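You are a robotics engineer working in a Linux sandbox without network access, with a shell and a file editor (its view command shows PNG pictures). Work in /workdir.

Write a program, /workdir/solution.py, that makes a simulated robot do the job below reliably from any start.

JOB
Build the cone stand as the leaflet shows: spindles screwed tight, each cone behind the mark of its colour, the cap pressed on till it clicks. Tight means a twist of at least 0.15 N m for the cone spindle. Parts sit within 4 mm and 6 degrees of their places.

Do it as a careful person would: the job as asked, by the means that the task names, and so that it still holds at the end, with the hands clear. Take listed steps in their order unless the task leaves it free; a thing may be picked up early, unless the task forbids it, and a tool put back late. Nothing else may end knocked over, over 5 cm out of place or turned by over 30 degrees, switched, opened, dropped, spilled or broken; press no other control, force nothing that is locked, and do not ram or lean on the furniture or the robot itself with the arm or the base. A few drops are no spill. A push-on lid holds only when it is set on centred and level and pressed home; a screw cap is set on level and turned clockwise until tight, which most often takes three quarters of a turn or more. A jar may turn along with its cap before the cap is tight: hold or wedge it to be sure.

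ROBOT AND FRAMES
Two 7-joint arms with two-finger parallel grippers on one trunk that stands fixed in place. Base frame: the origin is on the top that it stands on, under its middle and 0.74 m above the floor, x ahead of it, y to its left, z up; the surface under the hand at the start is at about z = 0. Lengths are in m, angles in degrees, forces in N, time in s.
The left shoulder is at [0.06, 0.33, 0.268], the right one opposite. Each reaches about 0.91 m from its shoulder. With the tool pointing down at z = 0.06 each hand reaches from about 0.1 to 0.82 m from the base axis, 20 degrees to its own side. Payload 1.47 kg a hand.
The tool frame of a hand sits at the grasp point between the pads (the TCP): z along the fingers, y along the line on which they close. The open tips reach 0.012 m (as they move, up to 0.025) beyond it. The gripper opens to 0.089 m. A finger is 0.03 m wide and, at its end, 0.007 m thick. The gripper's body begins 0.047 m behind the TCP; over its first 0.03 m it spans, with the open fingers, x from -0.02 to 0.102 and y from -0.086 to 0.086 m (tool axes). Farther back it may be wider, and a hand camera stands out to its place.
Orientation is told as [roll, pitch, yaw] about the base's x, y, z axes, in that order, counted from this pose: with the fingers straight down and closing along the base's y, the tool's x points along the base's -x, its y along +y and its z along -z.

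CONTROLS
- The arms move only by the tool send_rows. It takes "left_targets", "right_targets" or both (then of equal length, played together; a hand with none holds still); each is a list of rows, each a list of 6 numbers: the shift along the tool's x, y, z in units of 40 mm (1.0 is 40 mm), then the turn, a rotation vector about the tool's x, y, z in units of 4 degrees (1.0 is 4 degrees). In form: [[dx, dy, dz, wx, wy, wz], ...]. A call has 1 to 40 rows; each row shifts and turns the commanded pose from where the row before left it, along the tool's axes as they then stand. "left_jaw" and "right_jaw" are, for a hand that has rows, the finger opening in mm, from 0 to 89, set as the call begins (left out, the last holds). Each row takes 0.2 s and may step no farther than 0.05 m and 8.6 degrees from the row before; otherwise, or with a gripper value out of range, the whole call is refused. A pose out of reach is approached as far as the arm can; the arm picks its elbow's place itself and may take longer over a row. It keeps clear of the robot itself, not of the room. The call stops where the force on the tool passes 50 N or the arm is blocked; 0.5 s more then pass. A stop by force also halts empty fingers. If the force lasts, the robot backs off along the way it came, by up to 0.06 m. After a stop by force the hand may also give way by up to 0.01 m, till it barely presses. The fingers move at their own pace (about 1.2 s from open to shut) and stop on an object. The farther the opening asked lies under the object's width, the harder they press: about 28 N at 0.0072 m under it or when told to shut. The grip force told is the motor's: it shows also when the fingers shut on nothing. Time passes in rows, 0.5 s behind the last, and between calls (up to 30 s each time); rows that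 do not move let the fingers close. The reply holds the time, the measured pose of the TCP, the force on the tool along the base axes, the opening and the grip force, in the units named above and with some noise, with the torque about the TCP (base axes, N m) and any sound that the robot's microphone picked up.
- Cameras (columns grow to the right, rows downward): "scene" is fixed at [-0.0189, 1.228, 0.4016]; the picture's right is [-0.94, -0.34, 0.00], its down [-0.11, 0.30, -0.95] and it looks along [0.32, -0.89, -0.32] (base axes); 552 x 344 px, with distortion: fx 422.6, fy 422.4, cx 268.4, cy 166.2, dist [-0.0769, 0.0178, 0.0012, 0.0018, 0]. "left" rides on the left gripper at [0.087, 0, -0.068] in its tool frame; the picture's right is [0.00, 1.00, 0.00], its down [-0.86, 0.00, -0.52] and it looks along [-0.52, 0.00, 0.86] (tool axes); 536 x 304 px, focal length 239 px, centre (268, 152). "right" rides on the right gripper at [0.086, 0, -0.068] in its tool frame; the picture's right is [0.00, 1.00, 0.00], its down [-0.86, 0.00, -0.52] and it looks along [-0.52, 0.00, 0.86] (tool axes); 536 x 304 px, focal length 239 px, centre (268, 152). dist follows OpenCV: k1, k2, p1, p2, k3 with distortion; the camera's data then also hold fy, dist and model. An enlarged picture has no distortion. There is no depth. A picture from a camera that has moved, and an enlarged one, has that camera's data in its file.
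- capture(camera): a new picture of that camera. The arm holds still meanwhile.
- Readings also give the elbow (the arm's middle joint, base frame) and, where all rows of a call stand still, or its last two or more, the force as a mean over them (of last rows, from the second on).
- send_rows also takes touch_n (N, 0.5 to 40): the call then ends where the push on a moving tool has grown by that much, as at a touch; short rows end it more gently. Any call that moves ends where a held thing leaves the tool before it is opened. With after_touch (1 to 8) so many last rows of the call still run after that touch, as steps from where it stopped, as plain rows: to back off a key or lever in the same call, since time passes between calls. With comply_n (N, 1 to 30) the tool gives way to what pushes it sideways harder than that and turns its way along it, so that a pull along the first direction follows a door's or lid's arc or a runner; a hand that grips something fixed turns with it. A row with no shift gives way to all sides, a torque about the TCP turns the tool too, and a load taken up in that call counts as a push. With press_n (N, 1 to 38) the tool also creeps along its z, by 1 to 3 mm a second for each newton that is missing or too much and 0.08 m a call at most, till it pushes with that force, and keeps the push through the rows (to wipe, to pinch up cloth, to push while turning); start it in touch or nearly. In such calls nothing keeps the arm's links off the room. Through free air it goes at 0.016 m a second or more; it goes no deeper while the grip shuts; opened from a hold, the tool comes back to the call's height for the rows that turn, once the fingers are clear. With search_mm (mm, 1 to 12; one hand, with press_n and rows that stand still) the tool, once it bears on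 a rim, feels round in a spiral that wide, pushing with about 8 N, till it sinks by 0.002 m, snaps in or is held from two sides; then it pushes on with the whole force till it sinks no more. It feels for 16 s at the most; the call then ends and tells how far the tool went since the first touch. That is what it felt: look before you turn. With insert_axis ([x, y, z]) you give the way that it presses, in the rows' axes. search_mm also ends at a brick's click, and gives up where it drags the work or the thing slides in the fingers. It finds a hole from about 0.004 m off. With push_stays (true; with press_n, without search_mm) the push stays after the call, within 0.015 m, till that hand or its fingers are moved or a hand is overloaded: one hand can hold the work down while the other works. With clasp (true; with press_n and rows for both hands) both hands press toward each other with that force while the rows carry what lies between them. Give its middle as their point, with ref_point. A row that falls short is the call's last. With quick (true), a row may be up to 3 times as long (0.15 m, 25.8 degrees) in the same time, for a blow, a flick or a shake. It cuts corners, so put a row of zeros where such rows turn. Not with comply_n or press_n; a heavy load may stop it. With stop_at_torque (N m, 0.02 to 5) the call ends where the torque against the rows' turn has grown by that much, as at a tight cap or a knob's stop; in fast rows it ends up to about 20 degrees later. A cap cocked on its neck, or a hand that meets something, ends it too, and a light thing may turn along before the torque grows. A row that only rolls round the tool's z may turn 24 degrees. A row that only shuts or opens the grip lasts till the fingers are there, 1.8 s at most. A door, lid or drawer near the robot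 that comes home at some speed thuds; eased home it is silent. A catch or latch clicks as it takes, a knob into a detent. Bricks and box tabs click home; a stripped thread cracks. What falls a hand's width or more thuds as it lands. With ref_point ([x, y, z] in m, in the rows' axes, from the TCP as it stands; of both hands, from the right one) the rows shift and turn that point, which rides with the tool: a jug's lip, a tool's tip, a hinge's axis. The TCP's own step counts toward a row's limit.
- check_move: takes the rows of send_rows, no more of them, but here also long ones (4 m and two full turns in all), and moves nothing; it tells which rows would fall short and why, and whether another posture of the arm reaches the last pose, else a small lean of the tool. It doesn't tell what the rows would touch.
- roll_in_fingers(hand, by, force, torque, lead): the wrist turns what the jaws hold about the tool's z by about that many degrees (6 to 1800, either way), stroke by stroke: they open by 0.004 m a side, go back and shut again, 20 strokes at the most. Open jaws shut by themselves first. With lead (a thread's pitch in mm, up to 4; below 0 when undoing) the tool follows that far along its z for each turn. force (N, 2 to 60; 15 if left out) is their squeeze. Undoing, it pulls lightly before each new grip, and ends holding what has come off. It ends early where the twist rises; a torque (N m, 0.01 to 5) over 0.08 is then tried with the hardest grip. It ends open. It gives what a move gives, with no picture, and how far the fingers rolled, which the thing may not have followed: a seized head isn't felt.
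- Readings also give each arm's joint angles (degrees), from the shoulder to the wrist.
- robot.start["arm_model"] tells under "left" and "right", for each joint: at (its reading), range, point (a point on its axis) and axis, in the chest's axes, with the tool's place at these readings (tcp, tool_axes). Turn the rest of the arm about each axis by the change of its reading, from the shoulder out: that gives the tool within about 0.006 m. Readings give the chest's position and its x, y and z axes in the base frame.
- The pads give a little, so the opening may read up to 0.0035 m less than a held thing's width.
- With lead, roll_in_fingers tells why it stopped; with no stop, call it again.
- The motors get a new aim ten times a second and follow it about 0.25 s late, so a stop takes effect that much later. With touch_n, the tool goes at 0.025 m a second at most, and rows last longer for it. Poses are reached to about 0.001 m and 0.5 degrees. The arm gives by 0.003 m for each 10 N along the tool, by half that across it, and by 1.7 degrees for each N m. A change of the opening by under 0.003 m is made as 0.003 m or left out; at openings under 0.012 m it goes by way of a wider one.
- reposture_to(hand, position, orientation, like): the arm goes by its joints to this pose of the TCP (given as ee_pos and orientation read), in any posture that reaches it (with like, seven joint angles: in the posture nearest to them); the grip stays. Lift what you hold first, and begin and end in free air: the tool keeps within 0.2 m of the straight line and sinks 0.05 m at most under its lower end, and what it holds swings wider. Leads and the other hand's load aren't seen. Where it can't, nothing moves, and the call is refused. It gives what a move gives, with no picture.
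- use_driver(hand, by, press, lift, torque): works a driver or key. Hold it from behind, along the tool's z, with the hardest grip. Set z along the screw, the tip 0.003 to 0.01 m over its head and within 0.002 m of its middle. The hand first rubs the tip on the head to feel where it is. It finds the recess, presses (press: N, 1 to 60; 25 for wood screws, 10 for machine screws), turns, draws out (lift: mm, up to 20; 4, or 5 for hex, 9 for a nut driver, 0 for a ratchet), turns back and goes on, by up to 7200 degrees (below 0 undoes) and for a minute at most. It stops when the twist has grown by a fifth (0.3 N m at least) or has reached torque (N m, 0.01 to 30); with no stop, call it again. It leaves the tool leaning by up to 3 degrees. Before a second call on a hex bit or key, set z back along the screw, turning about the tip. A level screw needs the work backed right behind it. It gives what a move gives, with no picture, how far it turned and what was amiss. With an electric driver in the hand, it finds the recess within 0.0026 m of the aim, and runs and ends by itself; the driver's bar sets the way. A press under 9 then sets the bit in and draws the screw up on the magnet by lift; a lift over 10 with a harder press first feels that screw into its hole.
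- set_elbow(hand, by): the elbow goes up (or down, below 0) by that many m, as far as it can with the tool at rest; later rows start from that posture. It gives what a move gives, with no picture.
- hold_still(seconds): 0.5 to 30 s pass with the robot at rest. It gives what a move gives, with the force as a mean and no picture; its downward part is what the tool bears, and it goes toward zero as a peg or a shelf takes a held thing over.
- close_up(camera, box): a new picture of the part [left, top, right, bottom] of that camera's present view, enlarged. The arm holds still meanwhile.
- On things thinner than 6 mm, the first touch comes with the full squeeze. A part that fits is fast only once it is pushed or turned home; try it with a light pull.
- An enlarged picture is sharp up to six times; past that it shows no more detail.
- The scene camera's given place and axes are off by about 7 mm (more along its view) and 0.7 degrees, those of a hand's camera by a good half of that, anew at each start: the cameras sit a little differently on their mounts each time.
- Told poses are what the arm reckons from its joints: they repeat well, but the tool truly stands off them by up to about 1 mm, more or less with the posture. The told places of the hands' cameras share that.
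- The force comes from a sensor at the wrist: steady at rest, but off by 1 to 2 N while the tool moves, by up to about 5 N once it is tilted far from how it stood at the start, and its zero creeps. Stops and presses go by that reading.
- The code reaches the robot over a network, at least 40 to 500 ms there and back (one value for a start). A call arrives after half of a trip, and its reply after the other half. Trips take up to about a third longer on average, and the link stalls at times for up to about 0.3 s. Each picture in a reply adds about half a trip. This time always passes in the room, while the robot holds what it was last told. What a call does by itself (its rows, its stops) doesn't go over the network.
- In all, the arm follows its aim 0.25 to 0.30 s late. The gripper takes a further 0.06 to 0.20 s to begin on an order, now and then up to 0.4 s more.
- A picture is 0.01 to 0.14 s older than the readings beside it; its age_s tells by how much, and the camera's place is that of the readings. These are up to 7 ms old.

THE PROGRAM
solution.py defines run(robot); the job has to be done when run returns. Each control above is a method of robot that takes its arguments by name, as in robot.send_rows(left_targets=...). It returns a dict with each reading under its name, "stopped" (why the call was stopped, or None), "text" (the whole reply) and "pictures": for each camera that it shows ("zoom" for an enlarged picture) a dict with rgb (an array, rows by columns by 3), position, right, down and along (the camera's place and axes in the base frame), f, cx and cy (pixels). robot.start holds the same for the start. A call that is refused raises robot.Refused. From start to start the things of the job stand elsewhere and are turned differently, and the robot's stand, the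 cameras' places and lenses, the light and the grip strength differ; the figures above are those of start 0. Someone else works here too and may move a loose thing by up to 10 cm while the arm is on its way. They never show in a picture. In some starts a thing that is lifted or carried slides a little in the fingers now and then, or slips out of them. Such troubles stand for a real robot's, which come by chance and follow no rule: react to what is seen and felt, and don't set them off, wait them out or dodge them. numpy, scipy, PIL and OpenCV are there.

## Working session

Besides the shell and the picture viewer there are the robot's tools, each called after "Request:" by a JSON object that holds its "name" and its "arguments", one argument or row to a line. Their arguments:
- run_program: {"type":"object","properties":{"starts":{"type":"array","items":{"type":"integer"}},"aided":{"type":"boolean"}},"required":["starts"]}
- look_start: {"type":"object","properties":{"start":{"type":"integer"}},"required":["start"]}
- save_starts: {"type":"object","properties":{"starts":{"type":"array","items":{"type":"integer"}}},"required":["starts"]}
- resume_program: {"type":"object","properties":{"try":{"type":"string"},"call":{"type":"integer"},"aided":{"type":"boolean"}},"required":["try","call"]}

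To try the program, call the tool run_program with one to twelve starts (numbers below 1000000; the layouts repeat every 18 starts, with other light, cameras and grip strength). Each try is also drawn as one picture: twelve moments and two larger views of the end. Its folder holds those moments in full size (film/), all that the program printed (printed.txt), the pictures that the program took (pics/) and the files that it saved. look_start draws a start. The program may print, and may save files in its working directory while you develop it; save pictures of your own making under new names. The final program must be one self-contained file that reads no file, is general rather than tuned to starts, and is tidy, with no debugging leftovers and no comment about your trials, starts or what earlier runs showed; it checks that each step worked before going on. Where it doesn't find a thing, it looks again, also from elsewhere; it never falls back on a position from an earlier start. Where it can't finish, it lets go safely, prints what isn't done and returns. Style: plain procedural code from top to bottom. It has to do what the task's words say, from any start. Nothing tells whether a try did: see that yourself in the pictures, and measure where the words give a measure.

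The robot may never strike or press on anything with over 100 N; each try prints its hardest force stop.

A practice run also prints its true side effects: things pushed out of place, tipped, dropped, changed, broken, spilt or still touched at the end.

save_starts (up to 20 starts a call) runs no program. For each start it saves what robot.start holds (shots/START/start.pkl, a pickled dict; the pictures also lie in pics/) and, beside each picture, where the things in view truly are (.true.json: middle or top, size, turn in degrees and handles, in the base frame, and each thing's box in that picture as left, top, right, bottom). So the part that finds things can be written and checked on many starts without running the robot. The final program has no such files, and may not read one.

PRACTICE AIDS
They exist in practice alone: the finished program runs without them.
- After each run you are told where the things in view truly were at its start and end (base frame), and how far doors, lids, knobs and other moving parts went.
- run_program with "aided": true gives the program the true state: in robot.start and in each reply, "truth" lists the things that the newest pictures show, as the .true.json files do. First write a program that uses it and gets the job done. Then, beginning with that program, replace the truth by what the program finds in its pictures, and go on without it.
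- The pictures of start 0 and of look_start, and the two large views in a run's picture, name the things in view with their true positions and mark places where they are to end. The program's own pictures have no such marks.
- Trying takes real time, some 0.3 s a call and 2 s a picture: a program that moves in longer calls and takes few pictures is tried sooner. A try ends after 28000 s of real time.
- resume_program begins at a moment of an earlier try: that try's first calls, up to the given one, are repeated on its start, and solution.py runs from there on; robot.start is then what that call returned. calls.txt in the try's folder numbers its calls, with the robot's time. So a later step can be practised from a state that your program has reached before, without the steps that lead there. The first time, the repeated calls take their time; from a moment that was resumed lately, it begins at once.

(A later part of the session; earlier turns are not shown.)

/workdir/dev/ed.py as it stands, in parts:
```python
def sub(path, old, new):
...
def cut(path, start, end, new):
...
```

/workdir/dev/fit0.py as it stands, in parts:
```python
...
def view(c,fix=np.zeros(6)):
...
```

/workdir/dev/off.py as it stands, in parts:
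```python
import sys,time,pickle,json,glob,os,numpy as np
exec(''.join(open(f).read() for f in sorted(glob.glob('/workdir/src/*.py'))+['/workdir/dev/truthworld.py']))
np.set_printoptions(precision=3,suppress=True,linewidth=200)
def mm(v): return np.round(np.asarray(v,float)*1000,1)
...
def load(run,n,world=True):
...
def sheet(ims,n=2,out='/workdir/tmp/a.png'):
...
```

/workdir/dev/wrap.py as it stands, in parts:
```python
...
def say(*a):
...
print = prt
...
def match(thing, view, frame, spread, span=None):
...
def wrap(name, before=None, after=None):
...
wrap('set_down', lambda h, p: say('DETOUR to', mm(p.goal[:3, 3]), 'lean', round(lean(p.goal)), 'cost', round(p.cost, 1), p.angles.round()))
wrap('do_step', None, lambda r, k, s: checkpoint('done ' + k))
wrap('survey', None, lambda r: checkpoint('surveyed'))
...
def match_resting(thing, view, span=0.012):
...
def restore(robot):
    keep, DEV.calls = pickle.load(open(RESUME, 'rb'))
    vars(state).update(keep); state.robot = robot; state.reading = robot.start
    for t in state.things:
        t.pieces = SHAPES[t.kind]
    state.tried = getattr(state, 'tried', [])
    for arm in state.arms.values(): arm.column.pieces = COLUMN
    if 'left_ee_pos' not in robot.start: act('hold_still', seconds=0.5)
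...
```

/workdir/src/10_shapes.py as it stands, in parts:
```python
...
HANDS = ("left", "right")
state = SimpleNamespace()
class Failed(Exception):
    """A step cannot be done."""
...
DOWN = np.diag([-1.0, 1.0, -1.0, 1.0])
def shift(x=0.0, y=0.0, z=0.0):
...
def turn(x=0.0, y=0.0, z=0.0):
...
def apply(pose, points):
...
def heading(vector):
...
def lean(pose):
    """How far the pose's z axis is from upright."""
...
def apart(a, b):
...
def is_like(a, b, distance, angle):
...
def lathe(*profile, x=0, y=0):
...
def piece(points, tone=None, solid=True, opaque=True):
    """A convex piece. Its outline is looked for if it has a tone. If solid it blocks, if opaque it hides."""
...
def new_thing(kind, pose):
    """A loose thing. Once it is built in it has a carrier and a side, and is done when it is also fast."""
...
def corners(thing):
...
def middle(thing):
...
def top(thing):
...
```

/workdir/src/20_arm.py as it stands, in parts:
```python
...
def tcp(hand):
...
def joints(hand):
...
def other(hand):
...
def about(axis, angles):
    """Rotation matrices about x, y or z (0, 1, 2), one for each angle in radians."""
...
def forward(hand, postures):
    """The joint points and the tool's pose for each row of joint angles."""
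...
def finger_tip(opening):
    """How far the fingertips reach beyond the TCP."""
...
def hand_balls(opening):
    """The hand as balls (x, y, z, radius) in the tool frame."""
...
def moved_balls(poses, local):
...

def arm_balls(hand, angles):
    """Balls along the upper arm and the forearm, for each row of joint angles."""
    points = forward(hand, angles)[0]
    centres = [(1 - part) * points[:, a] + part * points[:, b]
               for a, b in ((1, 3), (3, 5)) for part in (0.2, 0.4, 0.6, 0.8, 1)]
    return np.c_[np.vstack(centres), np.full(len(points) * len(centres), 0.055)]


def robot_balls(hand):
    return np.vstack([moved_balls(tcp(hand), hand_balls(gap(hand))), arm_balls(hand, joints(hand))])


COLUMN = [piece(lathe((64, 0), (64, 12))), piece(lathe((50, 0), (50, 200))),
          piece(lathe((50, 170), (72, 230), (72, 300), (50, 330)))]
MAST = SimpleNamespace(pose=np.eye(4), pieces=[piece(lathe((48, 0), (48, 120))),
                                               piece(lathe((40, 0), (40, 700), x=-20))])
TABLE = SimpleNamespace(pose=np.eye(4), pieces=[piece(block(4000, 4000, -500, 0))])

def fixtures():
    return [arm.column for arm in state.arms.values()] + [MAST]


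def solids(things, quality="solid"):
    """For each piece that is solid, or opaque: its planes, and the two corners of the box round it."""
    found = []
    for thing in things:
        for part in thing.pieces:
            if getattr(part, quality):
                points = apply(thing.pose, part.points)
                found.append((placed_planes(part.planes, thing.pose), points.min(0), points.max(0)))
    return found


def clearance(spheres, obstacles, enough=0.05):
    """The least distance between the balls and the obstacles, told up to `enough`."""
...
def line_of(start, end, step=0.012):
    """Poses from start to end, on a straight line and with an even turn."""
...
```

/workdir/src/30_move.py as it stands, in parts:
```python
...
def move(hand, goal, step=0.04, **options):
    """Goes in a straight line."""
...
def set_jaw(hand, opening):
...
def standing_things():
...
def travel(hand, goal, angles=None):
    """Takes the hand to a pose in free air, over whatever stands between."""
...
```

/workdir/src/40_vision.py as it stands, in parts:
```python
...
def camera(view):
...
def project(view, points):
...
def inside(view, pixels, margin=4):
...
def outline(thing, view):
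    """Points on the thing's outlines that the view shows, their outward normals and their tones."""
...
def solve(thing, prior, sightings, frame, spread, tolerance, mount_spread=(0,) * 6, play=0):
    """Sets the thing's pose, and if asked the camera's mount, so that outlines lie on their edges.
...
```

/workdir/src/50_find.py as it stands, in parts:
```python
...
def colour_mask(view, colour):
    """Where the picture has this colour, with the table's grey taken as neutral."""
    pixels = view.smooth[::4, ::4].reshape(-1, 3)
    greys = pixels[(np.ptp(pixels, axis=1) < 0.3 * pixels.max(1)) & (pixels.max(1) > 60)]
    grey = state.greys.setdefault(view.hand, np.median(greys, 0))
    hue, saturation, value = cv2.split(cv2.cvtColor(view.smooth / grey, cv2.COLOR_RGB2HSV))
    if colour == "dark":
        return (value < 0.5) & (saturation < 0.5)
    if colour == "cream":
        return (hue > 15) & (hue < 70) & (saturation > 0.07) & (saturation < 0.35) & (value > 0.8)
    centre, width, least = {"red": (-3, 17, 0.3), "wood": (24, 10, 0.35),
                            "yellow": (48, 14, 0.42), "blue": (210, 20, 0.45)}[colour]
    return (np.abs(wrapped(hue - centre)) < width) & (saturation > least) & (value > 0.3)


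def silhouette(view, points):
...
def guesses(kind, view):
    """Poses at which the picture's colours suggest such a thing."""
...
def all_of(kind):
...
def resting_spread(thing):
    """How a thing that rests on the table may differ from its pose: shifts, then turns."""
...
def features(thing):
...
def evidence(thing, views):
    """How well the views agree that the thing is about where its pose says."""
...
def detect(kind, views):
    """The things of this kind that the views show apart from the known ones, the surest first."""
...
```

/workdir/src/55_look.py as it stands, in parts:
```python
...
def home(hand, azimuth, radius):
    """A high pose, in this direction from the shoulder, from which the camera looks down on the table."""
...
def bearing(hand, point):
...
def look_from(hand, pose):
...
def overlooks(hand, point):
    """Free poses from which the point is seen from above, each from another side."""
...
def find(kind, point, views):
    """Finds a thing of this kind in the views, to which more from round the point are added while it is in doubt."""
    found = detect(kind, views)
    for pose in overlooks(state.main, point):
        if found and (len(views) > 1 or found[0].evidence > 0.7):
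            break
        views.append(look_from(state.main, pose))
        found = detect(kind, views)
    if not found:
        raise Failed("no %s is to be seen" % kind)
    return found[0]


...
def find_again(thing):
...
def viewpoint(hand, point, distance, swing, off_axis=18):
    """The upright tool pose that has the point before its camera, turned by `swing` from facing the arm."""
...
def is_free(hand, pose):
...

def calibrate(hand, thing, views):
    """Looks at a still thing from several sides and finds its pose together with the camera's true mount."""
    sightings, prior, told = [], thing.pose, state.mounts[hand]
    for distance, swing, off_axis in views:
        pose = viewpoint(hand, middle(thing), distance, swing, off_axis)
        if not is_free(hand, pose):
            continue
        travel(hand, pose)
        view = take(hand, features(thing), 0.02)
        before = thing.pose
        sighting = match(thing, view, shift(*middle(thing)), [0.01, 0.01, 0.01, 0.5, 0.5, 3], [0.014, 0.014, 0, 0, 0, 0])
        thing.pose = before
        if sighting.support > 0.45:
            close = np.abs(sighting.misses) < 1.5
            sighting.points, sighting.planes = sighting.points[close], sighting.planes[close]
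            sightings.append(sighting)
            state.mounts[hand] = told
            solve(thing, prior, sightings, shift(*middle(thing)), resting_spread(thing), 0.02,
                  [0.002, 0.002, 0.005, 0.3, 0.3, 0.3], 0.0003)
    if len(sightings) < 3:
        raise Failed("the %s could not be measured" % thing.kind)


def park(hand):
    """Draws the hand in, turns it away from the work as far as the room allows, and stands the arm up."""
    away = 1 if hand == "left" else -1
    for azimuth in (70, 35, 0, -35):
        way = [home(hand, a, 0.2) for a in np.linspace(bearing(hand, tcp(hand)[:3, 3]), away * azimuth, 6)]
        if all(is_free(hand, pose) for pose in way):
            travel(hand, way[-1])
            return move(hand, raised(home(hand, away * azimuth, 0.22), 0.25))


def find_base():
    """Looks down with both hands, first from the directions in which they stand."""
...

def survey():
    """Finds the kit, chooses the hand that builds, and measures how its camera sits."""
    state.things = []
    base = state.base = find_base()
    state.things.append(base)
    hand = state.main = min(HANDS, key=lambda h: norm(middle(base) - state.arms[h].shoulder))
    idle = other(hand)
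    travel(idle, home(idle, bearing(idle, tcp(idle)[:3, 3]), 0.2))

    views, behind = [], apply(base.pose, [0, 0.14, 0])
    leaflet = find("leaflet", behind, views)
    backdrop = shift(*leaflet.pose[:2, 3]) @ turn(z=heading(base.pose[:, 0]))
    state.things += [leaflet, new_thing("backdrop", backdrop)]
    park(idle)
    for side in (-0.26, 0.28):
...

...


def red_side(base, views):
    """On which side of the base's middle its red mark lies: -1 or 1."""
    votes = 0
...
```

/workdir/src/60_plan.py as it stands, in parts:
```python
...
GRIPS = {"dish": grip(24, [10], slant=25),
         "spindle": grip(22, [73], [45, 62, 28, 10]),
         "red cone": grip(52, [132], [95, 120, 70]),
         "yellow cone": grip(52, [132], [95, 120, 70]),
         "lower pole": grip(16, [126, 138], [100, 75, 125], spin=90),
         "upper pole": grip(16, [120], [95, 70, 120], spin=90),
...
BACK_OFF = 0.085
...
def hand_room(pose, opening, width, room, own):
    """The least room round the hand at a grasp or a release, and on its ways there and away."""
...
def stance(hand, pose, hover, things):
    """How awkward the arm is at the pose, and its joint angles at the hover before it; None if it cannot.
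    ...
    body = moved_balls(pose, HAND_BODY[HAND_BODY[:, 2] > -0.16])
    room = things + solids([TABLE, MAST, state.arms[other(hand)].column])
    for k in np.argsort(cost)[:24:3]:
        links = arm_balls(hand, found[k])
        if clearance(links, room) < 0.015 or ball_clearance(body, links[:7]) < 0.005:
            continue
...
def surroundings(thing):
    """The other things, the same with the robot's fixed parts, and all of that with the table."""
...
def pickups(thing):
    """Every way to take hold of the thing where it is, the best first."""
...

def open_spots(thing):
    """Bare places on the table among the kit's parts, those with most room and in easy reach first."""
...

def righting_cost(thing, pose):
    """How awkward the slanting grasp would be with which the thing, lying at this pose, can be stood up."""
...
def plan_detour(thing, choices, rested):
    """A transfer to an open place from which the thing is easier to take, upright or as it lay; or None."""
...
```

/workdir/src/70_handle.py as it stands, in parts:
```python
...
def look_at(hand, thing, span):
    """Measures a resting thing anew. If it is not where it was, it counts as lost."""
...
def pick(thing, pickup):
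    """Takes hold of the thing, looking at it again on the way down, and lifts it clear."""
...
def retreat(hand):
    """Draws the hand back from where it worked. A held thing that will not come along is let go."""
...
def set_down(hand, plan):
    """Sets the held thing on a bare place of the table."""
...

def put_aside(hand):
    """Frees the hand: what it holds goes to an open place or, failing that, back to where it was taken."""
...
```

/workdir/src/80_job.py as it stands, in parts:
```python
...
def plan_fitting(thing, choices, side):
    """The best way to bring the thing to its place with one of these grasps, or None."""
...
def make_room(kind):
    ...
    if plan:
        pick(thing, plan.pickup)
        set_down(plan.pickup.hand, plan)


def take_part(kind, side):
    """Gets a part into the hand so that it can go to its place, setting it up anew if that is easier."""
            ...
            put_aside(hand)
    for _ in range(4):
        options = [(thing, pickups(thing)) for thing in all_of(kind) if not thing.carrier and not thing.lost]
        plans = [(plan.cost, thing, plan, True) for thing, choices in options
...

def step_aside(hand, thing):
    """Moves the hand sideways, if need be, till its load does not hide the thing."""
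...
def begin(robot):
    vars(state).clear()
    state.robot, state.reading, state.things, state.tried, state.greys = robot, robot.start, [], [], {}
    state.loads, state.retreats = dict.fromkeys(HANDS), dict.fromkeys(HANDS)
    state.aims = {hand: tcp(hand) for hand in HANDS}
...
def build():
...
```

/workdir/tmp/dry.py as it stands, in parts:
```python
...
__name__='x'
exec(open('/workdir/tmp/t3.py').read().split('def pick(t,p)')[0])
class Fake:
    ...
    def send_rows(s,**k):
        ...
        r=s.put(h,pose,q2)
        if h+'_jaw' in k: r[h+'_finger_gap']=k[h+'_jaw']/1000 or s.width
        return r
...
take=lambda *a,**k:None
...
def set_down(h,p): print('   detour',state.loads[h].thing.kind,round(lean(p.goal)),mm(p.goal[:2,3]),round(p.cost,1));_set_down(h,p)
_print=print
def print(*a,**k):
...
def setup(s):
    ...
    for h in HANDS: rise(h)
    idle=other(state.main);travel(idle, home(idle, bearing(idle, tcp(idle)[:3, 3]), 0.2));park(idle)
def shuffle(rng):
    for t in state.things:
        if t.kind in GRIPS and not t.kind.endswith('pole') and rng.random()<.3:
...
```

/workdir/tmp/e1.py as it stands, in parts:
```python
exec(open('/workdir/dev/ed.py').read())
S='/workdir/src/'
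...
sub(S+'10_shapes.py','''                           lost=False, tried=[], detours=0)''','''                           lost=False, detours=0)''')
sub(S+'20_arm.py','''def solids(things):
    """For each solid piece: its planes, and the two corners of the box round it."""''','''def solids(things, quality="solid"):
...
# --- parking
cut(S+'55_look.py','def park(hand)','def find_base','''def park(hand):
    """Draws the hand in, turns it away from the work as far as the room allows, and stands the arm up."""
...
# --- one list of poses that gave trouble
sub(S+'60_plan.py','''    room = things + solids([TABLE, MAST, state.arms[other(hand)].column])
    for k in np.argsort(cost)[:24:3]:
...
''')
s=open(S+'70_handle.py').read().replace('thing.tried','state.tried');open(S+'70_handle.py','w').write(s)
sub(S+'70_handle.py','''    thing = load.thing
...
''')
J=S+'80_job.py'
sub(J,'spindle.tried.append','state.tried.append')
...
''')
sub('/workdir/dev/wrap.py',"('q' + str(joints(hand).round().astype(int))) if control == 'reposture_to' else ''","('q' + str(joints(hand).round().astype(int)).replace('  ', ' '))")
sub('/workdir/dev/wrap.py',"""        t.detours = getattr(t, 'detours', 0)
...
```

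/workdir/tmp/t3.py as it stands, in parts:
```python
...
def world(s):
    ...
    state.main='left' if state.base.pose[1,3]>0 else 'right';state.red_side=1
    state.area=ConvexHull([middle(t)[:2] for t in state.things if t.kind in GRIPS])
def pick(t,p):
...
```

View /workdir/tmp/a.png

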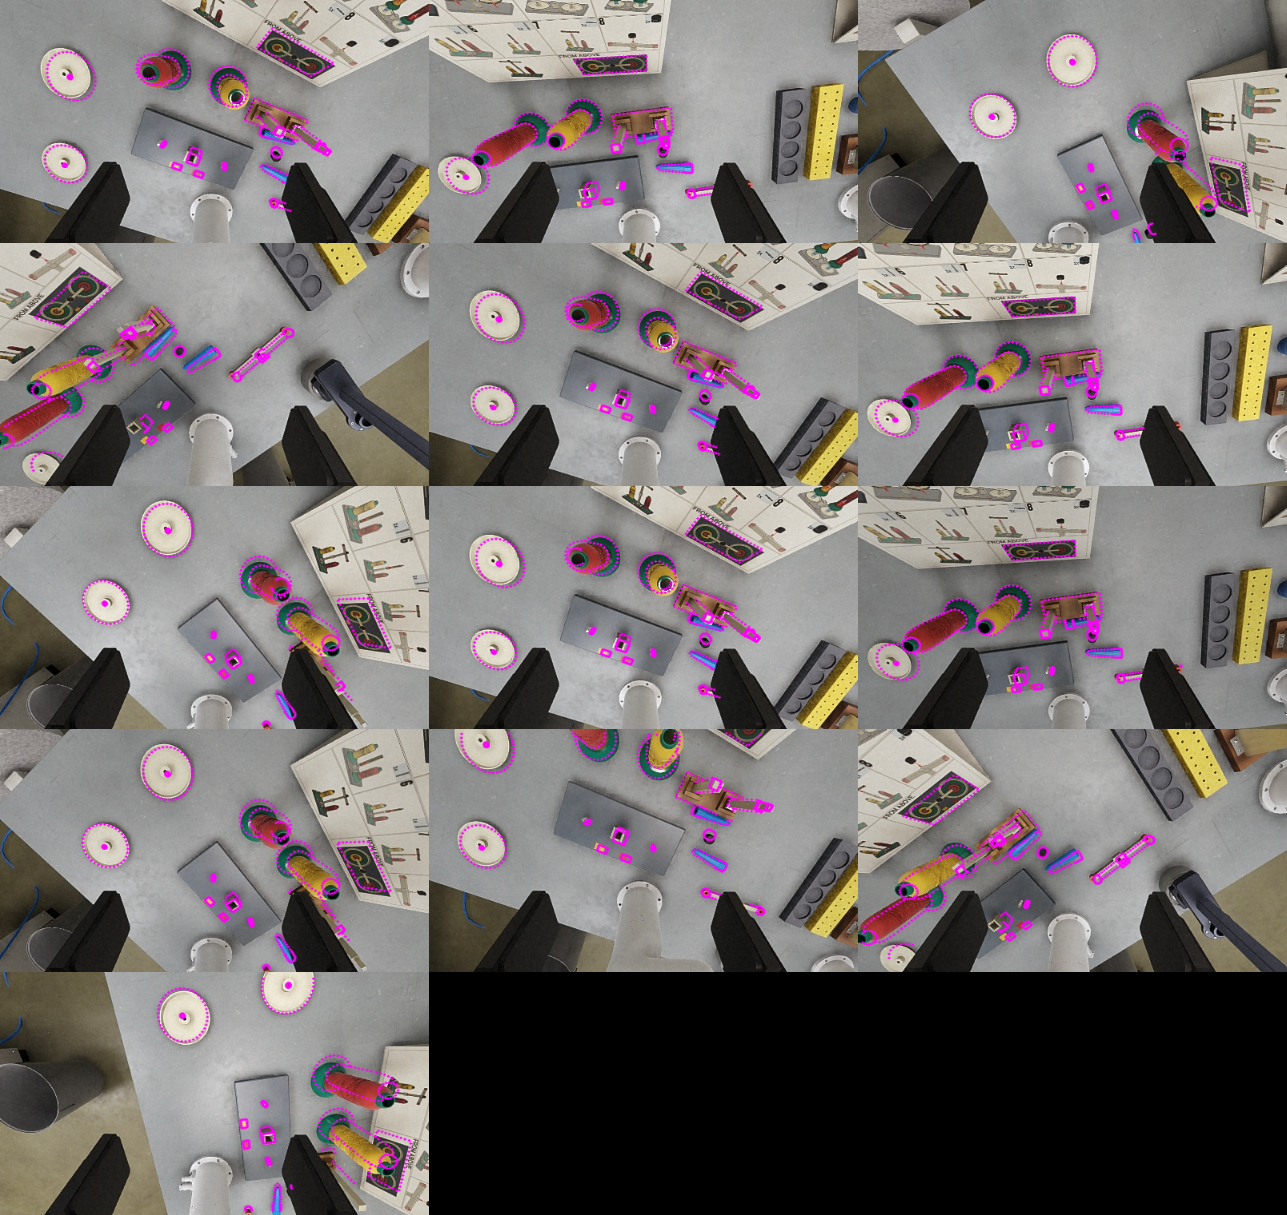

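```bash
cd /workdir && cat > tmp/s6.py <<'EOF'
exec(open('/workdir/dev/off.py').read())
run=(18,49)
last=load(run,17);final={id(t):t for t in state.things};dishes=[t.pose for t in all_of('dish')]
colour_mask(load(run,2),'red');print(state.greys)
V=[load(run,n) for n in (4,5,6,7,8)]
ims=[]
for v in V:
    px=v.smooth[::4,::4].reshape(-1,3);g=px[(np.ptp(px,axis=1)<.3*px.max(1))&(px.max(1)>60)]
    print(v.n,np.median(g,0))
    for d in dishes:
        p=project(v,apply(d,[[.03,0,.003],[-.03,0,.003]])).round().astype(int)
        if inside(v,p).all(): print('    ',[v.smooth[y,x].round() for x,y in p],[(v.smooth[y,x]/np.median(g,0)).round(2) for x,y in p])
    for pose in guesses('dish',v):
        t=new_thing('dish',pose);s=match_resting(t,v,.02);print('   guess',mm(t.pose[:2,3]),round(s.support,2),round(evidence(t,V[:4]),2))
    im=v.rgb.astype(np.uint8)[:,:,::-1].copy();im[colour_mask(v,'cream')]=(255,0,255);ims.append(im)
sheet(ims,2)
EOF
python3 tmp/s6.py
```

```text
{'left': array([163.031, 162.771, 160.719], dtype=float32)}
4 [152.938 153.895 152.923]
     [array([218., 211., 194.], dtype=float32), array([225., 220., 203.], dtype=float32)] [array([1.42, 1.37, 1.27], dtype=float32), array([1.47, 1.43, 1.33], dtype=float32)]
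     [array([220., 214., 197.], dtype=float32), array([224., 217., 198.], dtype=float32)] [array([1.44, 1.39, 1.29], dtype=float32), array([1.46, 1.41, 1.3 ], dtype=float32)]
5 [159.347 159.481 157.978]
     [array([220., 215., 198.], dtype=float32), array([214., 208., 190.], dtype=float32)] [array([1.38, 1.35, 1.25], dtype=float32), array([1.35, 1.31, 1.2 ], dtype=float32)]
6 [153.134 153.862 152.508]
     [array([225., 220., 204.], dtype=float32), array([223., 218., 204.], dtype=float32)] [array([1.47, 1.43, 1.34], dtype=float32), array([1.45, 1.42, 1.34], dtype=float32)]
     [array([222., 218., 200.], dtype=float32), array([226., 220., 201.], dtype=float32)] [array([1.45, 1.42, 1.31], dtype=float32), array([1.47, 1.43, 1.32], dtype=float32)]
   guess [-141.4  456.6] 0.1 0.05
7 [146.751 146.685 144.892]
     [array([40., 37., 35.], dtype=float32), array([199., 193., 177.], dtype=float32)] [array([0.27, 0.25, 0.24], dtype=float32), array([1.36, 1.31, 1.22], dtype=float32)]
   guess [393.4 282.1] 0.32 0.26
   guess [159.9  94.6] 0.39 0.31
   guess [427.7 384.3] 0.38 0.27
   guess [313.  823.4] 0.8 0.37
8 [148.458 149.155 148.293]
     [array([208., 204., 186.], dtype=float32), array([215., 210., 196.], dtype=float32)] [array([1.4 , 1.36, 1.25], dtype=float32), array([1.45, 1.41, 1.32], dtype=float32)]
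     [array([212., 206., 189.], dtype=float32), array([212., 207., 188.], dtype=float32)] [array([1.43, 1.38, 1.28], dtype=float32), array([1.43, 1.39, 1.27], dtype=float32)]
```

View /workdir/tmp/a.png

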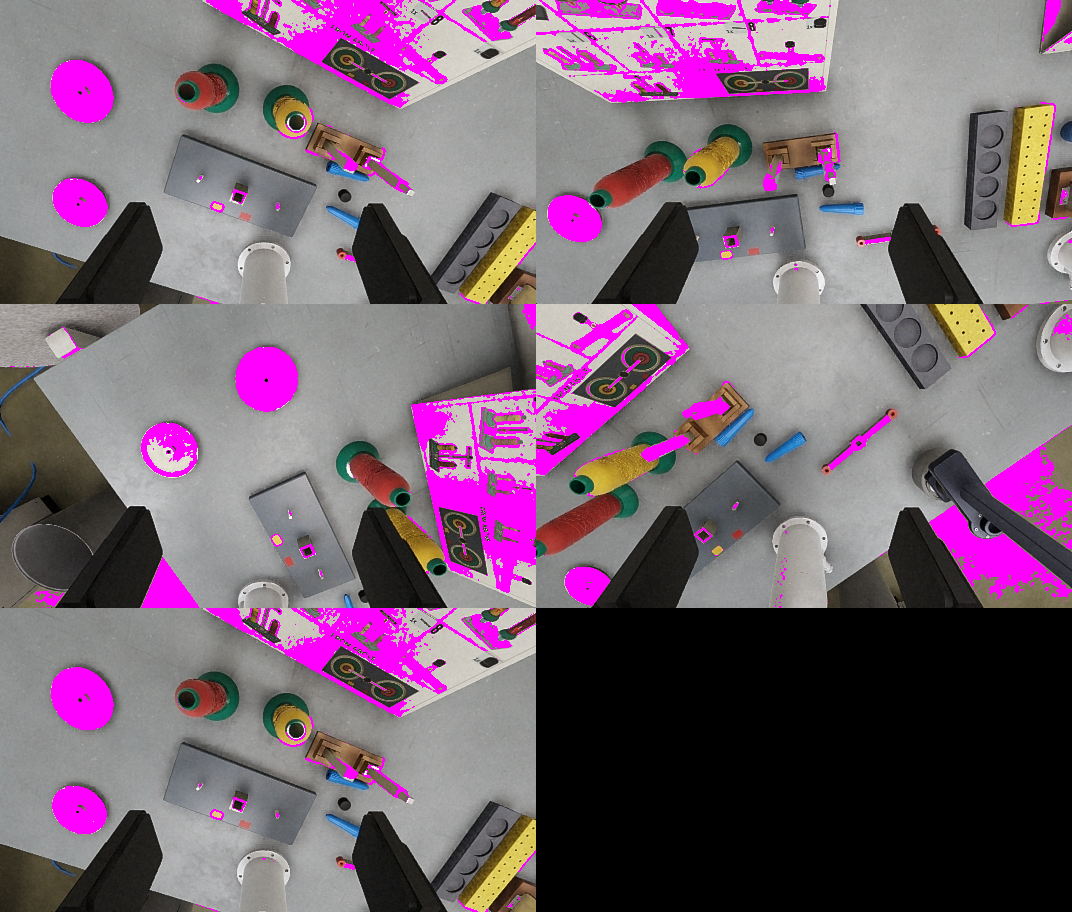

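```bash
cd /workdir && cat > tmp/s6.py <<'EOF'
exec(open('/workdir/dev/off.py').read())
run=(18,49)
colour_mask(load(run,2),'red')
V=[load(run,n) for n in (4,5,6,7,8)]
ims=[]
for v in V:
    for pose in guesses('dish',v):
        t=new_thing('dish',pose);s=match_resting(t,v,.02)
        if s.support>.3:
            print(v.n,'   guess',mm(t.pose[:2,3]),round(s.support,2),round(evidence(t,V[:4]),2),[(round(g.support,2),round(g.share,2),mm(g.pose[:2,3]).tolist()) for w in V[:4] for g in [match_resting(new_thing('dish',t.pose),w,.006)]])
print(state.mounts['left']);load(run,25);print(state.mounts['left'])
EOF
python3 tmp/s6.py
```

```text
7    guess [393.4 282.1] 0.32 0.26 [(np.float64(0.28), np.float64(0.74), [393.6, 282.9]), (np.float64(0.25), np.float64(0.74), [399.9, 285.5]), (np.float64(0.0), np.float64(0.0), [393.4, 282.1]), (np.float64(0.32), np.float64(0.73), [393.2, 282.1])]
7    guess [159.9  94.6] 0.39 0.31 [(np.float64(0.0), np.float64(0.19), [159.9, 94.6]), (np.float64(0.05), np.float64(0.29), [159.3, 96.2]), (np.float64(0.0), np.float64(0.0), [159.9, 94.6]), (np.float64(0.39), np.float64(1.0), [159.9, 94.7])]
7    guess [427.7 384.3] 0.38 0.27 [(np.float64(0.32), np.float64(0.73), [426.9, 381.8]), (np.float64(0.2), np.float64(0.76), [425.2, 389.7]), (np.float64(0.0), np.float64(0.14), [427.7, 384.3]), (np.float64(0.38), np.float64(0.76), [427.2, 383.8])]
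7    guess [313.  823.4] 0.8 0.37 [(np.float64(0.22), np.float64(1.0), [312.5, 818.4]), (np.float64(0.82), np.float64(0.98), [301.6, 820.1]), (np.float64(0.08), np.float64(1.0), [310.3, 820.6]), (np.float64(0.8), np.float64(0.36), [313.0, 823.3])]
[[-0.001 -0.856 -0.517  0.086]
 [ 1.    -0.001 -0.001  0.   ]
 [ 0.    -0.517  0.856 -0.068]
 [ 0.     0.     0.     1.   ]]
[[ 0.007 -0.859 -0.513  0.083]
 [ 1.     0.004  0.007  0.004]
 [-0.004 -0.513  0.859 -0.062]
 [ 0.     0.     0.     1.   ]]
```

```bash
cd /workdir && ls shots | wc -l; cat dev/truthworld.py | head -40; cat > tmp/s7.py <<'EOF'
exec(open('/workdir/dev/off.py').read())
out=[]
for d in sorted(glob.glob('/workdir/runs/01[1-8]_*')):
    r=(int(d.split('/')[-1][:3]),int(d.split('start')[1]));state.greys={}
    for n in range(2,10):
        try:v=load(r,n)
        except Exception: break
        if v.f>250 or not v.d['truth']: continue
        colour_mask(v,'red');g=state.greys[v.hand]
        H,Sa,Va=cv2.split(cv2.cvtColor(v.smooth/g,cv2.COLOR_RGB2HSV))
        px=v.smooth[::4,::4].reshape(-1,3);own=np.median(px[(np.ptp(px,axis=1)<.3*px.max(1))&(px.max(1)>60)],0)
        for t in v.d['truth']:
            if t['name']=='cone dish':
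                P=np.array(t['centre'])+np.array([[.032*np.cos(a),.032*np.sin(a),-.004] for a in np.arange(0,6.2,.4)])
                p=project(v,P).round().astype(int)
                if inside(v,p).all() and np.median(Va[p[:,1],p[:,0]])>.8:
                    out.append((r,n,v.hand[0],np.percentile(Sa[p[:,1],p[:,0]],[25,50]).round(3),np.median(H[p[:,1],p[:,0]]).round(),np.median(Va[p[:,1],p[:,0]]).round(2),(own/g).round(2)))
for o in sorted(out,key=lambda o:o[3][0])[:14]: print(*o)
print(len(out),np.percentile([o[5] for o in out],[0,10,50,100]),np.percentile([o[4] for o in out],[0,10,50,90,100]))
EOF
python3 tmp/s7.py
```

```text
18
import json, glob, pickle
def truth_list(layout):
    T={}
    for f in glob.glob(f'/workdir/shots/{layout}/pics/*.true.json'):
        for t in json.load(open(f))['things']: T[(t['name'],tuple(t['centre']))]=t
    L=list(T.values())
    if not any(t['name']=='pole cap' for t in L): L.append(dict(name='pole cap',centre={1:[.109,.260,.009],2:[.12,.24,.009],5:[.069,.237,.009]}[layout],yaw=0,tilt=0))
    return L
KIND={'cone dish':('dish',.007),'thread cone':('cone',.084),'lower pole':('lower pole',.075),'upper pole':('upper pole',.082),'thread guide bar':('bar',.008),'cone spindle':('spindle',.0475),'cone stand base':('base',.026),'pole cap':('cap',.009)}
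def truth_pose(t):
    return shift(*t['centre'])@turn(z=t['yaw'])@turn(y=t['tilt'])@shift(z=-KIND[t['name']][1])
def truth_things(layout):
    L=truth_list(layout);out=[]
    base=[truth_pose(t) for t in L if t['name']=='cone stand base'][0]
    for t in L:
        if t['name'] in KIND:
            k=KIND[t['name']][0]
            if k=='cone':
                xs=sorted(apply(inv(base),u['centre'])[0] for u in L if u['name']==t['name'])
                k='red cone' if apply(inv(base),t['centre'])[0]<sum(xs)/2 else 'yellow cone'
            out.append(new_thing(k,truth_pose(t)))
        if t['name']=='leaflet' and 'leaflet' in SHAPES:
            out.append(new_thing('leaflet',shift(*t['centre'][:2])@turn(z=t['yaw'])))
    out.append(new_thing('rack',base@shift(.17,.16)))
    return out
(18, 49) 6 l [0.064 0.072] 43.0 1.38 [0.94 0.95 0.95]
(12, 21) 3 l [0.073 0.076] 38.0 1.37 [0.87 0.88 0.88]
(18, 49) 8 l [0.081 0.088] 45.0 1.31 [0.91 0.92 0.92]
(18, 49) 4 l [0.084 0.086] 45.0 1.35 [0.94 0.95 0.95]
(18, 49) 6 l [0.086 0.091] 44.0 1.37 [0.94 0.95 0.95]
(18, 49) 9 l [0.09  0.093] 43.0 1.34 [1.   1.   1.01]
(18, 49) 5 l [0.092 0.095] 44.0 1.31 [0.98 0.98 0.98]
(12, 19) 2 l [0.093 0.096] 43.0 1.44 [1. 1. 1.]
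(18, 49) 2 l [0.093 0.096] 44.0 1.45 [1. 1. 1.]
(18, 44) 8 r [0.096 0.114] 45.0 1.38 [0.98 0.98 0.98]
(18, 49) 8 l [0.096 0.101] 44.0 1.3 [0.91 0.92 0.92]
(16, 8) 6 r [0.097 0.101] 36.0 1.46 [1.02 1.04 1.07]
(17, 8) 4 r [0.098 0.099] 36.0 1.49 [0.99 1.02 1.05]
(17, 8) 6 r [0.098 0.101] 36.0 1.53 [1.07 1.09 1.12]
127 [0.99  1.248 1.4   1.69 ] [ 3. 34. 37. 44. 45.]
```

```bash
cd /workdir && cat > tmp/e2.py <<'EOF'
exec(open('/workdir/dev/ed.py').read())
S='/workdir/src/'
A=S+'20_arm.py'
cut(A,'def arm_balls','def robot_balls','''def unit(vectors):
    return vectors / norm(vectors, axis=-1, keepdims=True)


def shoulder_frame(hand, first_joint):
    """The frame at the column's foot whose y axis points to the side on which the shoulder bulges."""
    arm = state.arms[hand]
    return shift(*arm.shoulder[:2]) @ turn(z=first_joint * arm.signs[0] + 180 * (hand == "left"))


def arm_balls(hand, angles):
    """Balls along the upper arm and the forearm with their housings, for each row of joint angles."""
    shoulder, elbow, wrist = np.moveaxis(forward(hand, angles)[0][:, [1, 3, 5]], 1, 0)
    upper, fore = elbow - shoulder, wrist - elbow
    inward = 0.072 if hand == "right" else -0.072
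    by_shoulder = inward * about(2, np.radians(np.atleast_2d(angles)[:, 0] * state.arms[hand].signs[0]))[:, :, 1]
    by_elbow = -inward * unit(np.cross(upper, fore))
    centres = ([shoulder + by_shoulder + part * upper for part in (0, 0.2, 0.4)]
               + [shoulder + part * upper for part in (0.2, 0.4, 0.6, 0.8, 1)]
               + [elbow + by_elbow + part * fore for part in (0, 0.2, 0.4)]
               + [elbow + part * fore for part in (0.4, 0.6, 0.8, 1)])
    return np.c_[np.vstack(centres), np.full(len(upper) * len(centres), 0.053)]


''')
cut(A,'def unit(','def arm_balls','')
sub(A,'''    by_elbow = -inward * unit(np.cross(upper, fore))
''','''    by_elbow = -inward * np.cross(upper, fore) / norm(np.cross(upper, fore), axis=1, keepdims=True)
''')
cut(A,'COLUMN = ','MAST =','''COLUMN = [piece(lathe((64, 0), (64, 12))), piece(lathe((50, 0), (50, 200))),
          piece(lathe((50, 170), (68, 230), (68, 300), (50, 330)))]
BULGE = [piece(lathe((35, 200), (68, 235), (68, 450)))]
''')
cut(A,'def fixtures','def solids','''def fixtures():
    """The robot's parts that stand still: the columns, the mast and the shoulder of the arm that does not build."""
    parts = [arm.column for arm in state.arms.values()] + [MAST]
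    if state.is_parked:
        idle = other(state.main)
        parts.append(SimpleNamespace(pose=shift(*arm_balls(idle, joints(idle))[0, :2]), pieces=BULGE))
    return parts


''')
cut(A,'def fixtures','def solids','''def fixtures():
    return [arm.column for arm in state.arms.values()] + [MAST] + state.bulges


''')
sub(S+'60_plan.py','links[:7]','links[:12]')
sub(S+'60_plan.py','solids([TABLE, MAST, state.arms[other(hand)].column])','solids([TABLE, MAST, state.arms[other(hand)].column] + state.bulges)')
F=S+'50_find.py'
sub(F,'''        return (hue > 15) & (hue < 70) & (saturation > 0.07) & (saturation < 0.35) & (value > 0.8)
''','''        is_tinted = (saturation > 0.07) & (value > 0.8) | (saturation > 0.04) & (value > 1.15)
        return (hue > 15) & (hue < 70) & (saturation < 0.35) & is_tinted
''')
sub(F,'''            for part in thing.pieces:
                cv2.fillConvexPoly(mask, silhouette(view, apply(thing.pose, part.points)), 0)
''','''            for points in (apply(thing.pose, part.points) for part in thing.pieces):
                if apply(inv(camera(view)), points)[:, 2].min() > 0.01 and thing.kind != "backdrop":
                    cv2.fillConvexPoly(mask, silhouette(view, points), 0)
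''')
L=S+'55_look.py'
sub(L,'''        views.append(look_from(state.main, pose))
        found = detect(kind, views)
''','''        if not any(is_like(view.tool, pose, 0.01, 3) for view in views):
            views.append(look_from(state.main, pose))
            found = detect(kind, views)
''')
cut(L,'def calibrate','def park','''def calibrate(record, viewpoints):
    """Looks at the base from further sides, and finds its pose together with the camera's true mount."""
    hand, base = state.main, state.base
    for distance, swing, off_axis in viewpoints:
        pose = viewpoint(hand, middle(base), distance, swing, off_axis)
        if not is_free(hand, pose):
            continue
        travel(hand, pose)
        frame = shift(*middle(base))
        sighting = match(new_thing("base", base.pose), take(hand, features(base), 0.02), frame,
                         [0.01, 0.01, 0.01, 0.5, 0.5, 3], [0.014, 0.014, 0, 0, 0, 0])
        if sighting.support > 0.45:
            close = np.abs(sighting.misses) < 1.5
            sighting.points, sighting.planes = sighting.points[close], sighting.planes[close]
            record.sightings.append(sighting)
            state.mounts[hand] = record.mount
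            solve(base, record.pose, record.sightings, frame, resting_spread(base), 0.02,
                  [0.002, 0.002, 0.005, 0.3, 0.3, 0.3], 0.0003)


''')
cut(L,'def survey','def red_side','''def find_parts(behind, views):
    """Adds the kit's parts to the known things. One that is not found counts as lost till it is needed."""
    for side in (-0.26, 0.28):
        poses = overlooks(state.main, apply(state.base.pose, [side, 0.03, 0]))
        views += [look_from(state.main, pose) for pose in itertools.islice(poses, 1)]
    for kind in ("red cone", "yellow cone", "rack", "dish", "dish", "bar",
                 "lower pole", "upper pole", "spindle", "spindle", "cap"):
        try:
            thing = find(kind, behind, views)
        except Failed:
            thing = new_thing(kind, shift(*behind))
            thing.lost = True
        state.things.append(thing)
    state.area = ConvexHull([middle(thing)[:2] for thing in standing_things() if thing.kind in GRIPS]
                            + [*apply(state.base.pose, corners(state.base))[:, :2]])


def survey():
    """Finds the kit, chooses the hand that builds, and measures how its camera sits."""
    state.things, state.bulges = [], []
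    base = state.base = find_base()
    state.things.append(base)
    hand = state.main = min(HANDS, key=lambda h: norm(middle(base) - state.arms[h].shoulder))
    idle = other(hand)
    travel(idle, home(idle, bearing(idle, tcp(idle)[:3, 3]), 0.2))

    views, behind = [], apply(base.pose, [0, 0.14, 0])
    leaflet = find("leaflet", behind, views)
    backdrop = shift(*leaflet.pose[:2, 3]) @ turn(z=heading(base.pose[:, 0]))
    state.things += [leaflet, new_thing("backdrop", backdrop)]
    park(idle)
    state.bulges = [SimpleNamespace(pose=shift(*arm_balls(idle, joints(idle))[0, :2]), pieces=BULGE)]

    record = SimpleNamespace(mount=state.mounts[hand], pose=base.pose, sightings=[])
    calibrate(record, [(0.36, 0, 15), (0.34, 80, 25), (0.34, -80, 25)])
    find_parts(behind, views)
    calibrate(record, [(0.2, -50, 15), (0.2, 0, 25), (0.2, 50, 15)])
    if len(record.sightings) < 3:
        raise Failed("the base could not be measured")
    for thing in standing_things():
        if thing.kind not in ("base", "backdrop"):
            match_resting(thing, max(views, key=lambda view: outline(thing, view).share))
    state.red_side = red_side(base, views)


''')
J=S+'80_job.py'
sub(J,'''    state.robot, state.reading, state.things, state.tried, state.greys = robot, robot.start, [], [], {}
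''','''    state.robot, state.reading = robot, robot.start
    state.things, state.bulges, state.tried, state.greys = [], [], [], {}
''')
P=S+'60_plan.py'
cut(P,'def open_spots','def righting_cost','''def spot_costs(thing, spots):
    """How cramped or hard to reach these places on the table are; endless beyond the kit's bare area."""
    others = surroundings(thing)[1]
    room = np.array([min(clearance(np.array([[*spot, 0.01, 0]]), others, 0.12) + 0.04,
                         clearance(np.array([[*spot, 0.15, 0]]), others, 0.16)) for spot in spots])
    radius = norm(spots - state.arms[state.main].shoulder[:2], axis=1)
    beyond = (spots @ state.area.equations[:, :2].T + state.area.equations[:, 2]).max(1)
    return (0.16 - room + np.maximum(np.abs(radius - 0.37) - 0.07, 0) + 3 * np.maximum(beyond, 0)) / 0.03, room, beyond


def open_spots(thing):
    """Bare places on the table among the kit's parts, those with most room and in easy reach first."""
    low, high = state.area.min_bound, state.area.max_bound
    spots = np.mgrid[low[0]:high[0]:0.02, low[1]:high[1]:0.02].reshape(2, -1).T
    cost, room, beyond = spot_costs(thing, spots)
    chosen = []
    for k in np.argsort(cost + norm(spots - middle(thing)[:2], axis=1) / 0.2):
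        if room[k] > 0.08 and beyond[k] < 0 and all(norm(spots[k] - spot) > 0.07 for spot in chosen):
            chosen.append(spots[k])
    return chosen[:6]


''')
sub(P,'''"""How cramped or hard to reach these places on the table are; endless beyond the kit's bare area."""''','''"""For places on the table: how poor each is, the room round it, and how far it lies beyond the kit's area."""''')
s=open(P).read().rstrip('\n')+'''


def shoving_pose(thing, along, attitude, height):
    """The pose, in this attitude, with the shut fingertips this high and just behind the thing."""
    spheres, own = hand_balls(0), solids([thing])
    turned = moved_balls(attitude, spheres)
    tip = apply(attitude, [0, 0, finger_tip(0)])
    pose = shift(*(middle(thing) - tip)[:2], height - (turned[:, 2] - turned[:, 3]).min()) @ attitude
    while clearance(moved_balls(pose, spheres), own) < 0.004:
        pose = shift(*-0.003 * along) @ pose
    return pose


def plan_shove(thing):
    """The best straight push with the shut fingers that brings a hemmed-in thing into the open; or None."""
    things, others, room = surroundings(thing)
    points = apply(thing.pose, corners(thing)[::3])
    body, is_lying = np.c_[points, np.zeros(len(points))], 30 < lean(thing.pose) < 150
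    squeeze = min(clearance(body, others), 0.003) - 0.003
    axis, lanes, plans = heading(thing.pose[:, 2 if is_lying else 0]), [], []
    for swing, length in itertools.product(range(0, 360, 30), (0.04, 0.06, 0.08, 0.1, 0.12)):
        along = turn(z=axis + swing)[:3, 0]
        if clearance(moved_balls(line_of(np.eye(4), shift(*length * along)), body), others) > squeeze:
            cost = spot_costs(thing, (middle(thing) + length * along)[None, :2])[0][0]
            lanes.append((cost + length / 0.1 + 2 * is_lying * (swing % 180 > 0), swing, length))
    for cost, swing, length in sorted(lanes)[:8]:
        along = turn(z=axis + swing)[:3, 0]
        for yaw, tilt, roll, height in itertools.product((0, 180, 90, 270), (0, 20, -20, 35, -35), (0, 20, -20),
                                                         (0.004, 0.015)):
            own_cost = cost + np.hypot(tilt, roll) / 40 + (yaw % 180 > 0) + (height > 0.01) / 2
            if height > top(thing) - 0.007 or any(plan.cost < own_cost for plan in plans):
                continue
            start = shoving_pose(thing, along, turn(z=axis + swing + yaw) @ DOWN @ turn(y=tilt) @ turn(x=roll), height)
            end = shift(*(length + 0.004) * along) @ start
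            if all(hand_room(pose, 0, 0, room, []) > 0.002 for pose in line_of(start, end, 0.03)):
                arms = [stance(state.main, pose, pose @ shift(z=-BACK_OFF), things) for pose in (start, end)]
                if all(arms):
                    plans.append(SimpleNamespace(start=start, end=end, angles=arms[0].angles,
                                                 cost=own_cost + max(arm.cost for arm in arms)))
    return min(plans, key=lambda plan: plan.cost, default=None)


'''
open(P,'w').write(s)
H=S+'70_handle.py'
sub(H,'def put_aside(hand):','''def shove(thing, plan):
    """Pushes the thing along the table with the shut fingers, and finds it again."""
    hand, planned = state.main, thing.pose
    state.tried.append(plan.start)
    travel(hand, plan.start @ shift(z=-BACK_OFF), plan.angles)
    set_jaw(hand, 0)
    look_at(hand, thing, 0.012)
    state.retreats[hand] = tcp(hand)
    start, end = (shift(*(thing.pose - planned)[:3, 3]) @ pose for pose in (plan.start, plan.end))
    if apart(start, plan.start) > 0.005 or move(hand, start, 0.004, touch_n=5)["stopped"]:
        raise Failed("the fingers cannot get behind the %s" % thing.kind)
    move(hand, end, 0.004, touch_n=6)
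    thing.pose, thing.lost = shift(*(tcp(hand) - start)[:2, 3]) @ thing.pose, True
    thing.detours += 1
    state.retreats[hand] = shift(*(start - end)[:3, 3] / 10) @ tcp(hand) @ shift(z=-BACK_OFF)
    retreat(hand)
    find_again(thing)


def put_aside(hand):''')
cut(J,'    for _ in range(4):\n        options','def step_aside','''    for _ in range(5):
        options = [(thing, pickups(thing)) for thing in all_of(kind) if not thing.carrier and not thing.lost]
        plans = [(plan.cost, thing, plan, None) for thing, choices in options
                 for plan in [plan_fitting(thing, choices, side)] if plan]
        if all(cost > 5 for cost, *_ in plans):
            plans += [(plan.cost + 0.5 + 3 * thing.detours, thing, plan, carry) for thing, choices in options
                      for plan in [plan_detour(thing, choices, thing.pose)] if plan]
        if all(cost > 9 for cost, *_ in plans):
            plans += [(plan.cost / 2 + 8 + 3 * thing.detours, thing, plan, shove) for thing, _ in options
                      for plan in [plan_shove(thing)] if plan]
        if not plans:
            break
        _, thing, plan, preparation = min(plans, key=lambda entry: entry[0])
        if not preparation:
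            pick(thing, plan.pickup)
            return plan
        preparation(thing, plan)
    raise Failed("there is no way to take the %s" % kind)


''')
sub(J,'''        pick(thing, plan.pickup)
        set_down(plan.pickup.hand, plan)


def take_part''','''        carry(thing, plan)


def take_part''')
sub(H,'def shove(thing, plan):','''def carry(thing, plan):
    pick(thing, plan.pickup)
    set_down(plan.pickup.hand, plan)


def shove(thing, plan):''')
sub('/workdir/dev/off.py','state.greys={}','state.greys={};state.bulges=[];state.tried=[]')
sub('/workdir/dev/wrap.py',"wrap('do_step'","wrap('shove', lambda t, p: say('PLAN shove', t.kind, 'cost', round(p.cost, 1), mm(p.start[:3, 3]), mm(p.end[:3, 3]), 'lean', round(lean(p.start @ DOWN)), p.angles.round()))\nwrap('do_step'")
sub('/workdir/dev/wrap.py',"    state.tried = getattr(state, 'tried', [])\n","    state.tried = getattr(state, 'tried', []); state.bulges = getattr(state, 'bulges', [])\n")
D='/workdir/tmp/dry.py'
sub(D,';park(idle)\n',';park(idle)\n    state.bulges = [SimpleNamespace(pose=shift(*arm_balls(idle, joints(idle))[0, :2]), pieces=BULGE)]\n')
sub(D,'_print=print','''def find_again(t): t.lost=False
_shove=shove
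def shove(t,p): print('   shove',t.kind,'cost',round(p.cost,1),mm(p.start[:3,3]),mm(p.end[:3,3]),'lean',round(lean(p.start@DOWN)),p.angles.round());_shove(t,p)
_print=print''')
sub(D,"k[h+'_jaw']/1000 or s.width","k[h+'_jaw']/1000 or getattr(s,'width',0)")
sub('/workdir/tmp/t3.py',"state.area=ConvexHull([middle(t)[:2] for t in state.things if t.kind in GRIPS])","state.area=ConvexHull([middle(t)[:2] for t in state.things if t.kind in GRIPS]+[*apply(state.base.pose, corners(state.base))[:, :2]])")
EOF
python3 tmp/e2.py; (python3 tmp/dry.py "[13,8,10,12,5,16,1,3,7]" > tmp/d1.txt 2>&1 &  python3 tmp/dry.py "[0,2,4,6,9,11,14,15,17]" > tmp/d2.txt 2>&1; wait); cat tmp/d1.txt tmp/d2.txt
```

```text
layout 13 idle at [ 135.3 -536.8  650. ]
   pick spindle tilt -105 cost 1.1 [ 43. -34.   2. 167.  -9.  54. -46.]
   detour spindle 94 [278.8 699.5] 5.3
   pick spindle tilt -65 cost 2.4 [-135.   28.   56.  119.    4.   58. -119.]
   shove spindle cost 6.6 [337.2 179.   31. ] [335.6 222.9  31. ] lean 28 [ 51. -16.   1. 158. -38.  49. -12.]
   shove spindle cost 7.0 [335.6 222.9  31. ] [332.7 306.9  31. ] lean 28 [ 46. -24.   0. 165. -39.  47. -16.]
   pick spindle tilt 90 cost 3.2 [ -6. -27.  -1. 164.  -6.  43. -90.]
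   detour spindle 94 [194.1 734.6] 5.3
   pick spindle tilt -55 cost 2.8 [  4.  41. -55. 109.  -0.  68. 122.]
   end [135.3 536.6 650. ] time 106
layout 8 idle at [135.4 536.7 650. ]
      narrow 27.5 [399.  136.  314.4]
   pick spindle tilt -105 cost 0.9 [-13. -34.  -1. 166.   3.  58.  15.]
   detour spindle 94 [122.5 117. ] 5.3
   pick spindle tilt -55 cost 2.8 [  -2.   39.   60.  117.    3.   58. -114.]
   end [ 135.4 -536.7  650. ] time 54
layout 10 idle at [280.  329.9 650. ]
   pick spindle tilt -65 cost 2.7 [-119.   32.  103.  154.   -4.   35.  -88.]
   pick spindle tilt 75 cost 3.7 [  3.  20.  -3. 110.  15.  65.  33.]
   detour spindle 94 [ 442.6 -299.2] 5.7
   pick spindle tilt -65 cost 2.5 [ -88.   23.   69.  130.    5.   55. -120.]
   end [ 135.2 -536.8  650. ] time 58
layout 12 idle at [ 135.1 -536.6  650. ]
   pick spindle tilt -105 cost 0.5 [ 28. -28.   0. 162.  -2.  57.  -6.]
   detour spindle 94 [200.2 734.3] 5.3
   pick spindle tilt -65 cost 2.4 [  6.  26. -56. 121.  -6.  56. 119.]
   pick spindle tilt -120 cost 6.1 [  7.   0.  35. 137. -18.  65. -29.]
   detour spindle 94 [293.4 721.2] 8.0
   pick spindle tilt -65 cost 2.5 [-171.   29.   88.  144.    1.   32.  -86.]
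   end [135.1 536.8 650. ] time 62
layout 5 idle at [ 135.1 -536.7  650. ]
   pick spindle tilt 90 cost 6.9 [ 39. -45.  -8. 177. -35.  41. -22.]
   detour spindle 94 [305.3 639.5] 8.6
   pick spindle tilt -65 cost 2.5 [-140.   20.   64.  130.   10.   54. -122.]
   end [135.1 536.7 650. ] time 59
layout 16 idle at [ 135.4 -536.9  650. ]
   pick spindle tilt 90 cost 3.2 [ 22. -42.  -0. 171.  -0.  54.  -2.]
   detour spindle 93 [291.7 690.6] 5.3
   pick spindle tilt -65 cost 2.3 [-129.   28.   54.  117.    2.   60. -120.]
   pick spindle tilt -105 cost 2.1 [ 29. -35.   1. 169. -14.  46. -86.]
   detour spindle 94 [289.9 688.9] 5.3
   pick spindle tilt -65 cost 2.4 [-128.   31.   53.  115.    0.   62. -122.]
   end [135.4 536.5 650. ] time 62
layout 1 idle at [ 135.2 -536.7  650. ]
   pick spindle tilt -65 cost 5.9 [ 153.   36. -106.  152.   11.   54.  110.]
   end [135.2 536.7 650. ] time 46
layout 3 idle at [ 135.3 -536.6  650. ]
   pick spindle tilt -55 cost 3.4 [137.  41. -85. 140.  12.  65. 120.]
   end [135.3 536.8 650. ] time 42
layout 7 idle at [ 135. -537.  650.]
   pick spindle tilt -105 cost 1.8 [ 11. -38.  -0. 169.   8.  58.  36.]
   detour spindle 94 [170.3 743.2] 5.3
   pick spindle tilt -65 cost 2.4 [ -1.  25. -54. 121.  -7.  57. 120.]
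   end [135.  536.4 650. ] time 51
layout 0 idle at [ 135.5 -536.7  650. ]
   end [135.5 536.7 650. ] time 50
layout 2 idle at [ 135.2 -536.6  650. ]
   end [135.2 536.8 650. ] time 48
layout 4 idle at [ 135.3 -536.7  650. ]
   end [135.3 536.7 650. ] time 47
layout 6 idle at [ 135.2 -536.7  650. ]
   pick spindle tilt 65 cost 1.6 [ 48. -15.   3. 155. -18.  65. -26.]
   detour spindle 0 [250. 706.] 4.3
   end [135.2 536.7 650. ] time 56
layout 9 idle at [ 135.1 -536.7  650. ]
   pick spindle tilt -90 cost 1.7 [ 39. -41.  -0. 172.  -3.  45.  30.]
   detour spindle 94 [304.8 649.2] 5.7
   pick spindle tilt -65 cost 2.5 [-129.   28.   58.  120.    1.   61. -123.]
   end [135.1 536.7 650. ] time 50
layout 11 idle at [ 135.2 -536.6  650. ]
   pick spindle tilt -65 cost 2.8 [ 42. -40.  54. 167.   4.  48. 102.]
   end [135.2 536.8 650. ] time 47
layout 14 idle at [ 135.3 -536.6  650. ]
   end [135.3 536.8 650. ] time 46
layout 15 idle at [ 135.3 -536.6  650. ]
   pick spindle tilt -105 cost 2.2 [ 14. -41.  -1. 170.   8.  59.  38.]
   detour spindle 94 [202.5 731. ] 5.3
   pick spindle tilt -65 cost 2.4 [  4.  28. -55. 118.  -3.  59. 120.]
   end [135.3 536.8 650. ] time 51
layout 17 idle at [ 135.  -536.8  650. ]
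   pick spindle tilt -65 cost 3.0 [ -2. -33.  65. 158.   3.  47. 105.]
   pick bar tilt -20 cost 4.3 [ 30. -55.  37. 172.  43.  80.  24.]
   end [135.  536.6 650. ] time 46
```

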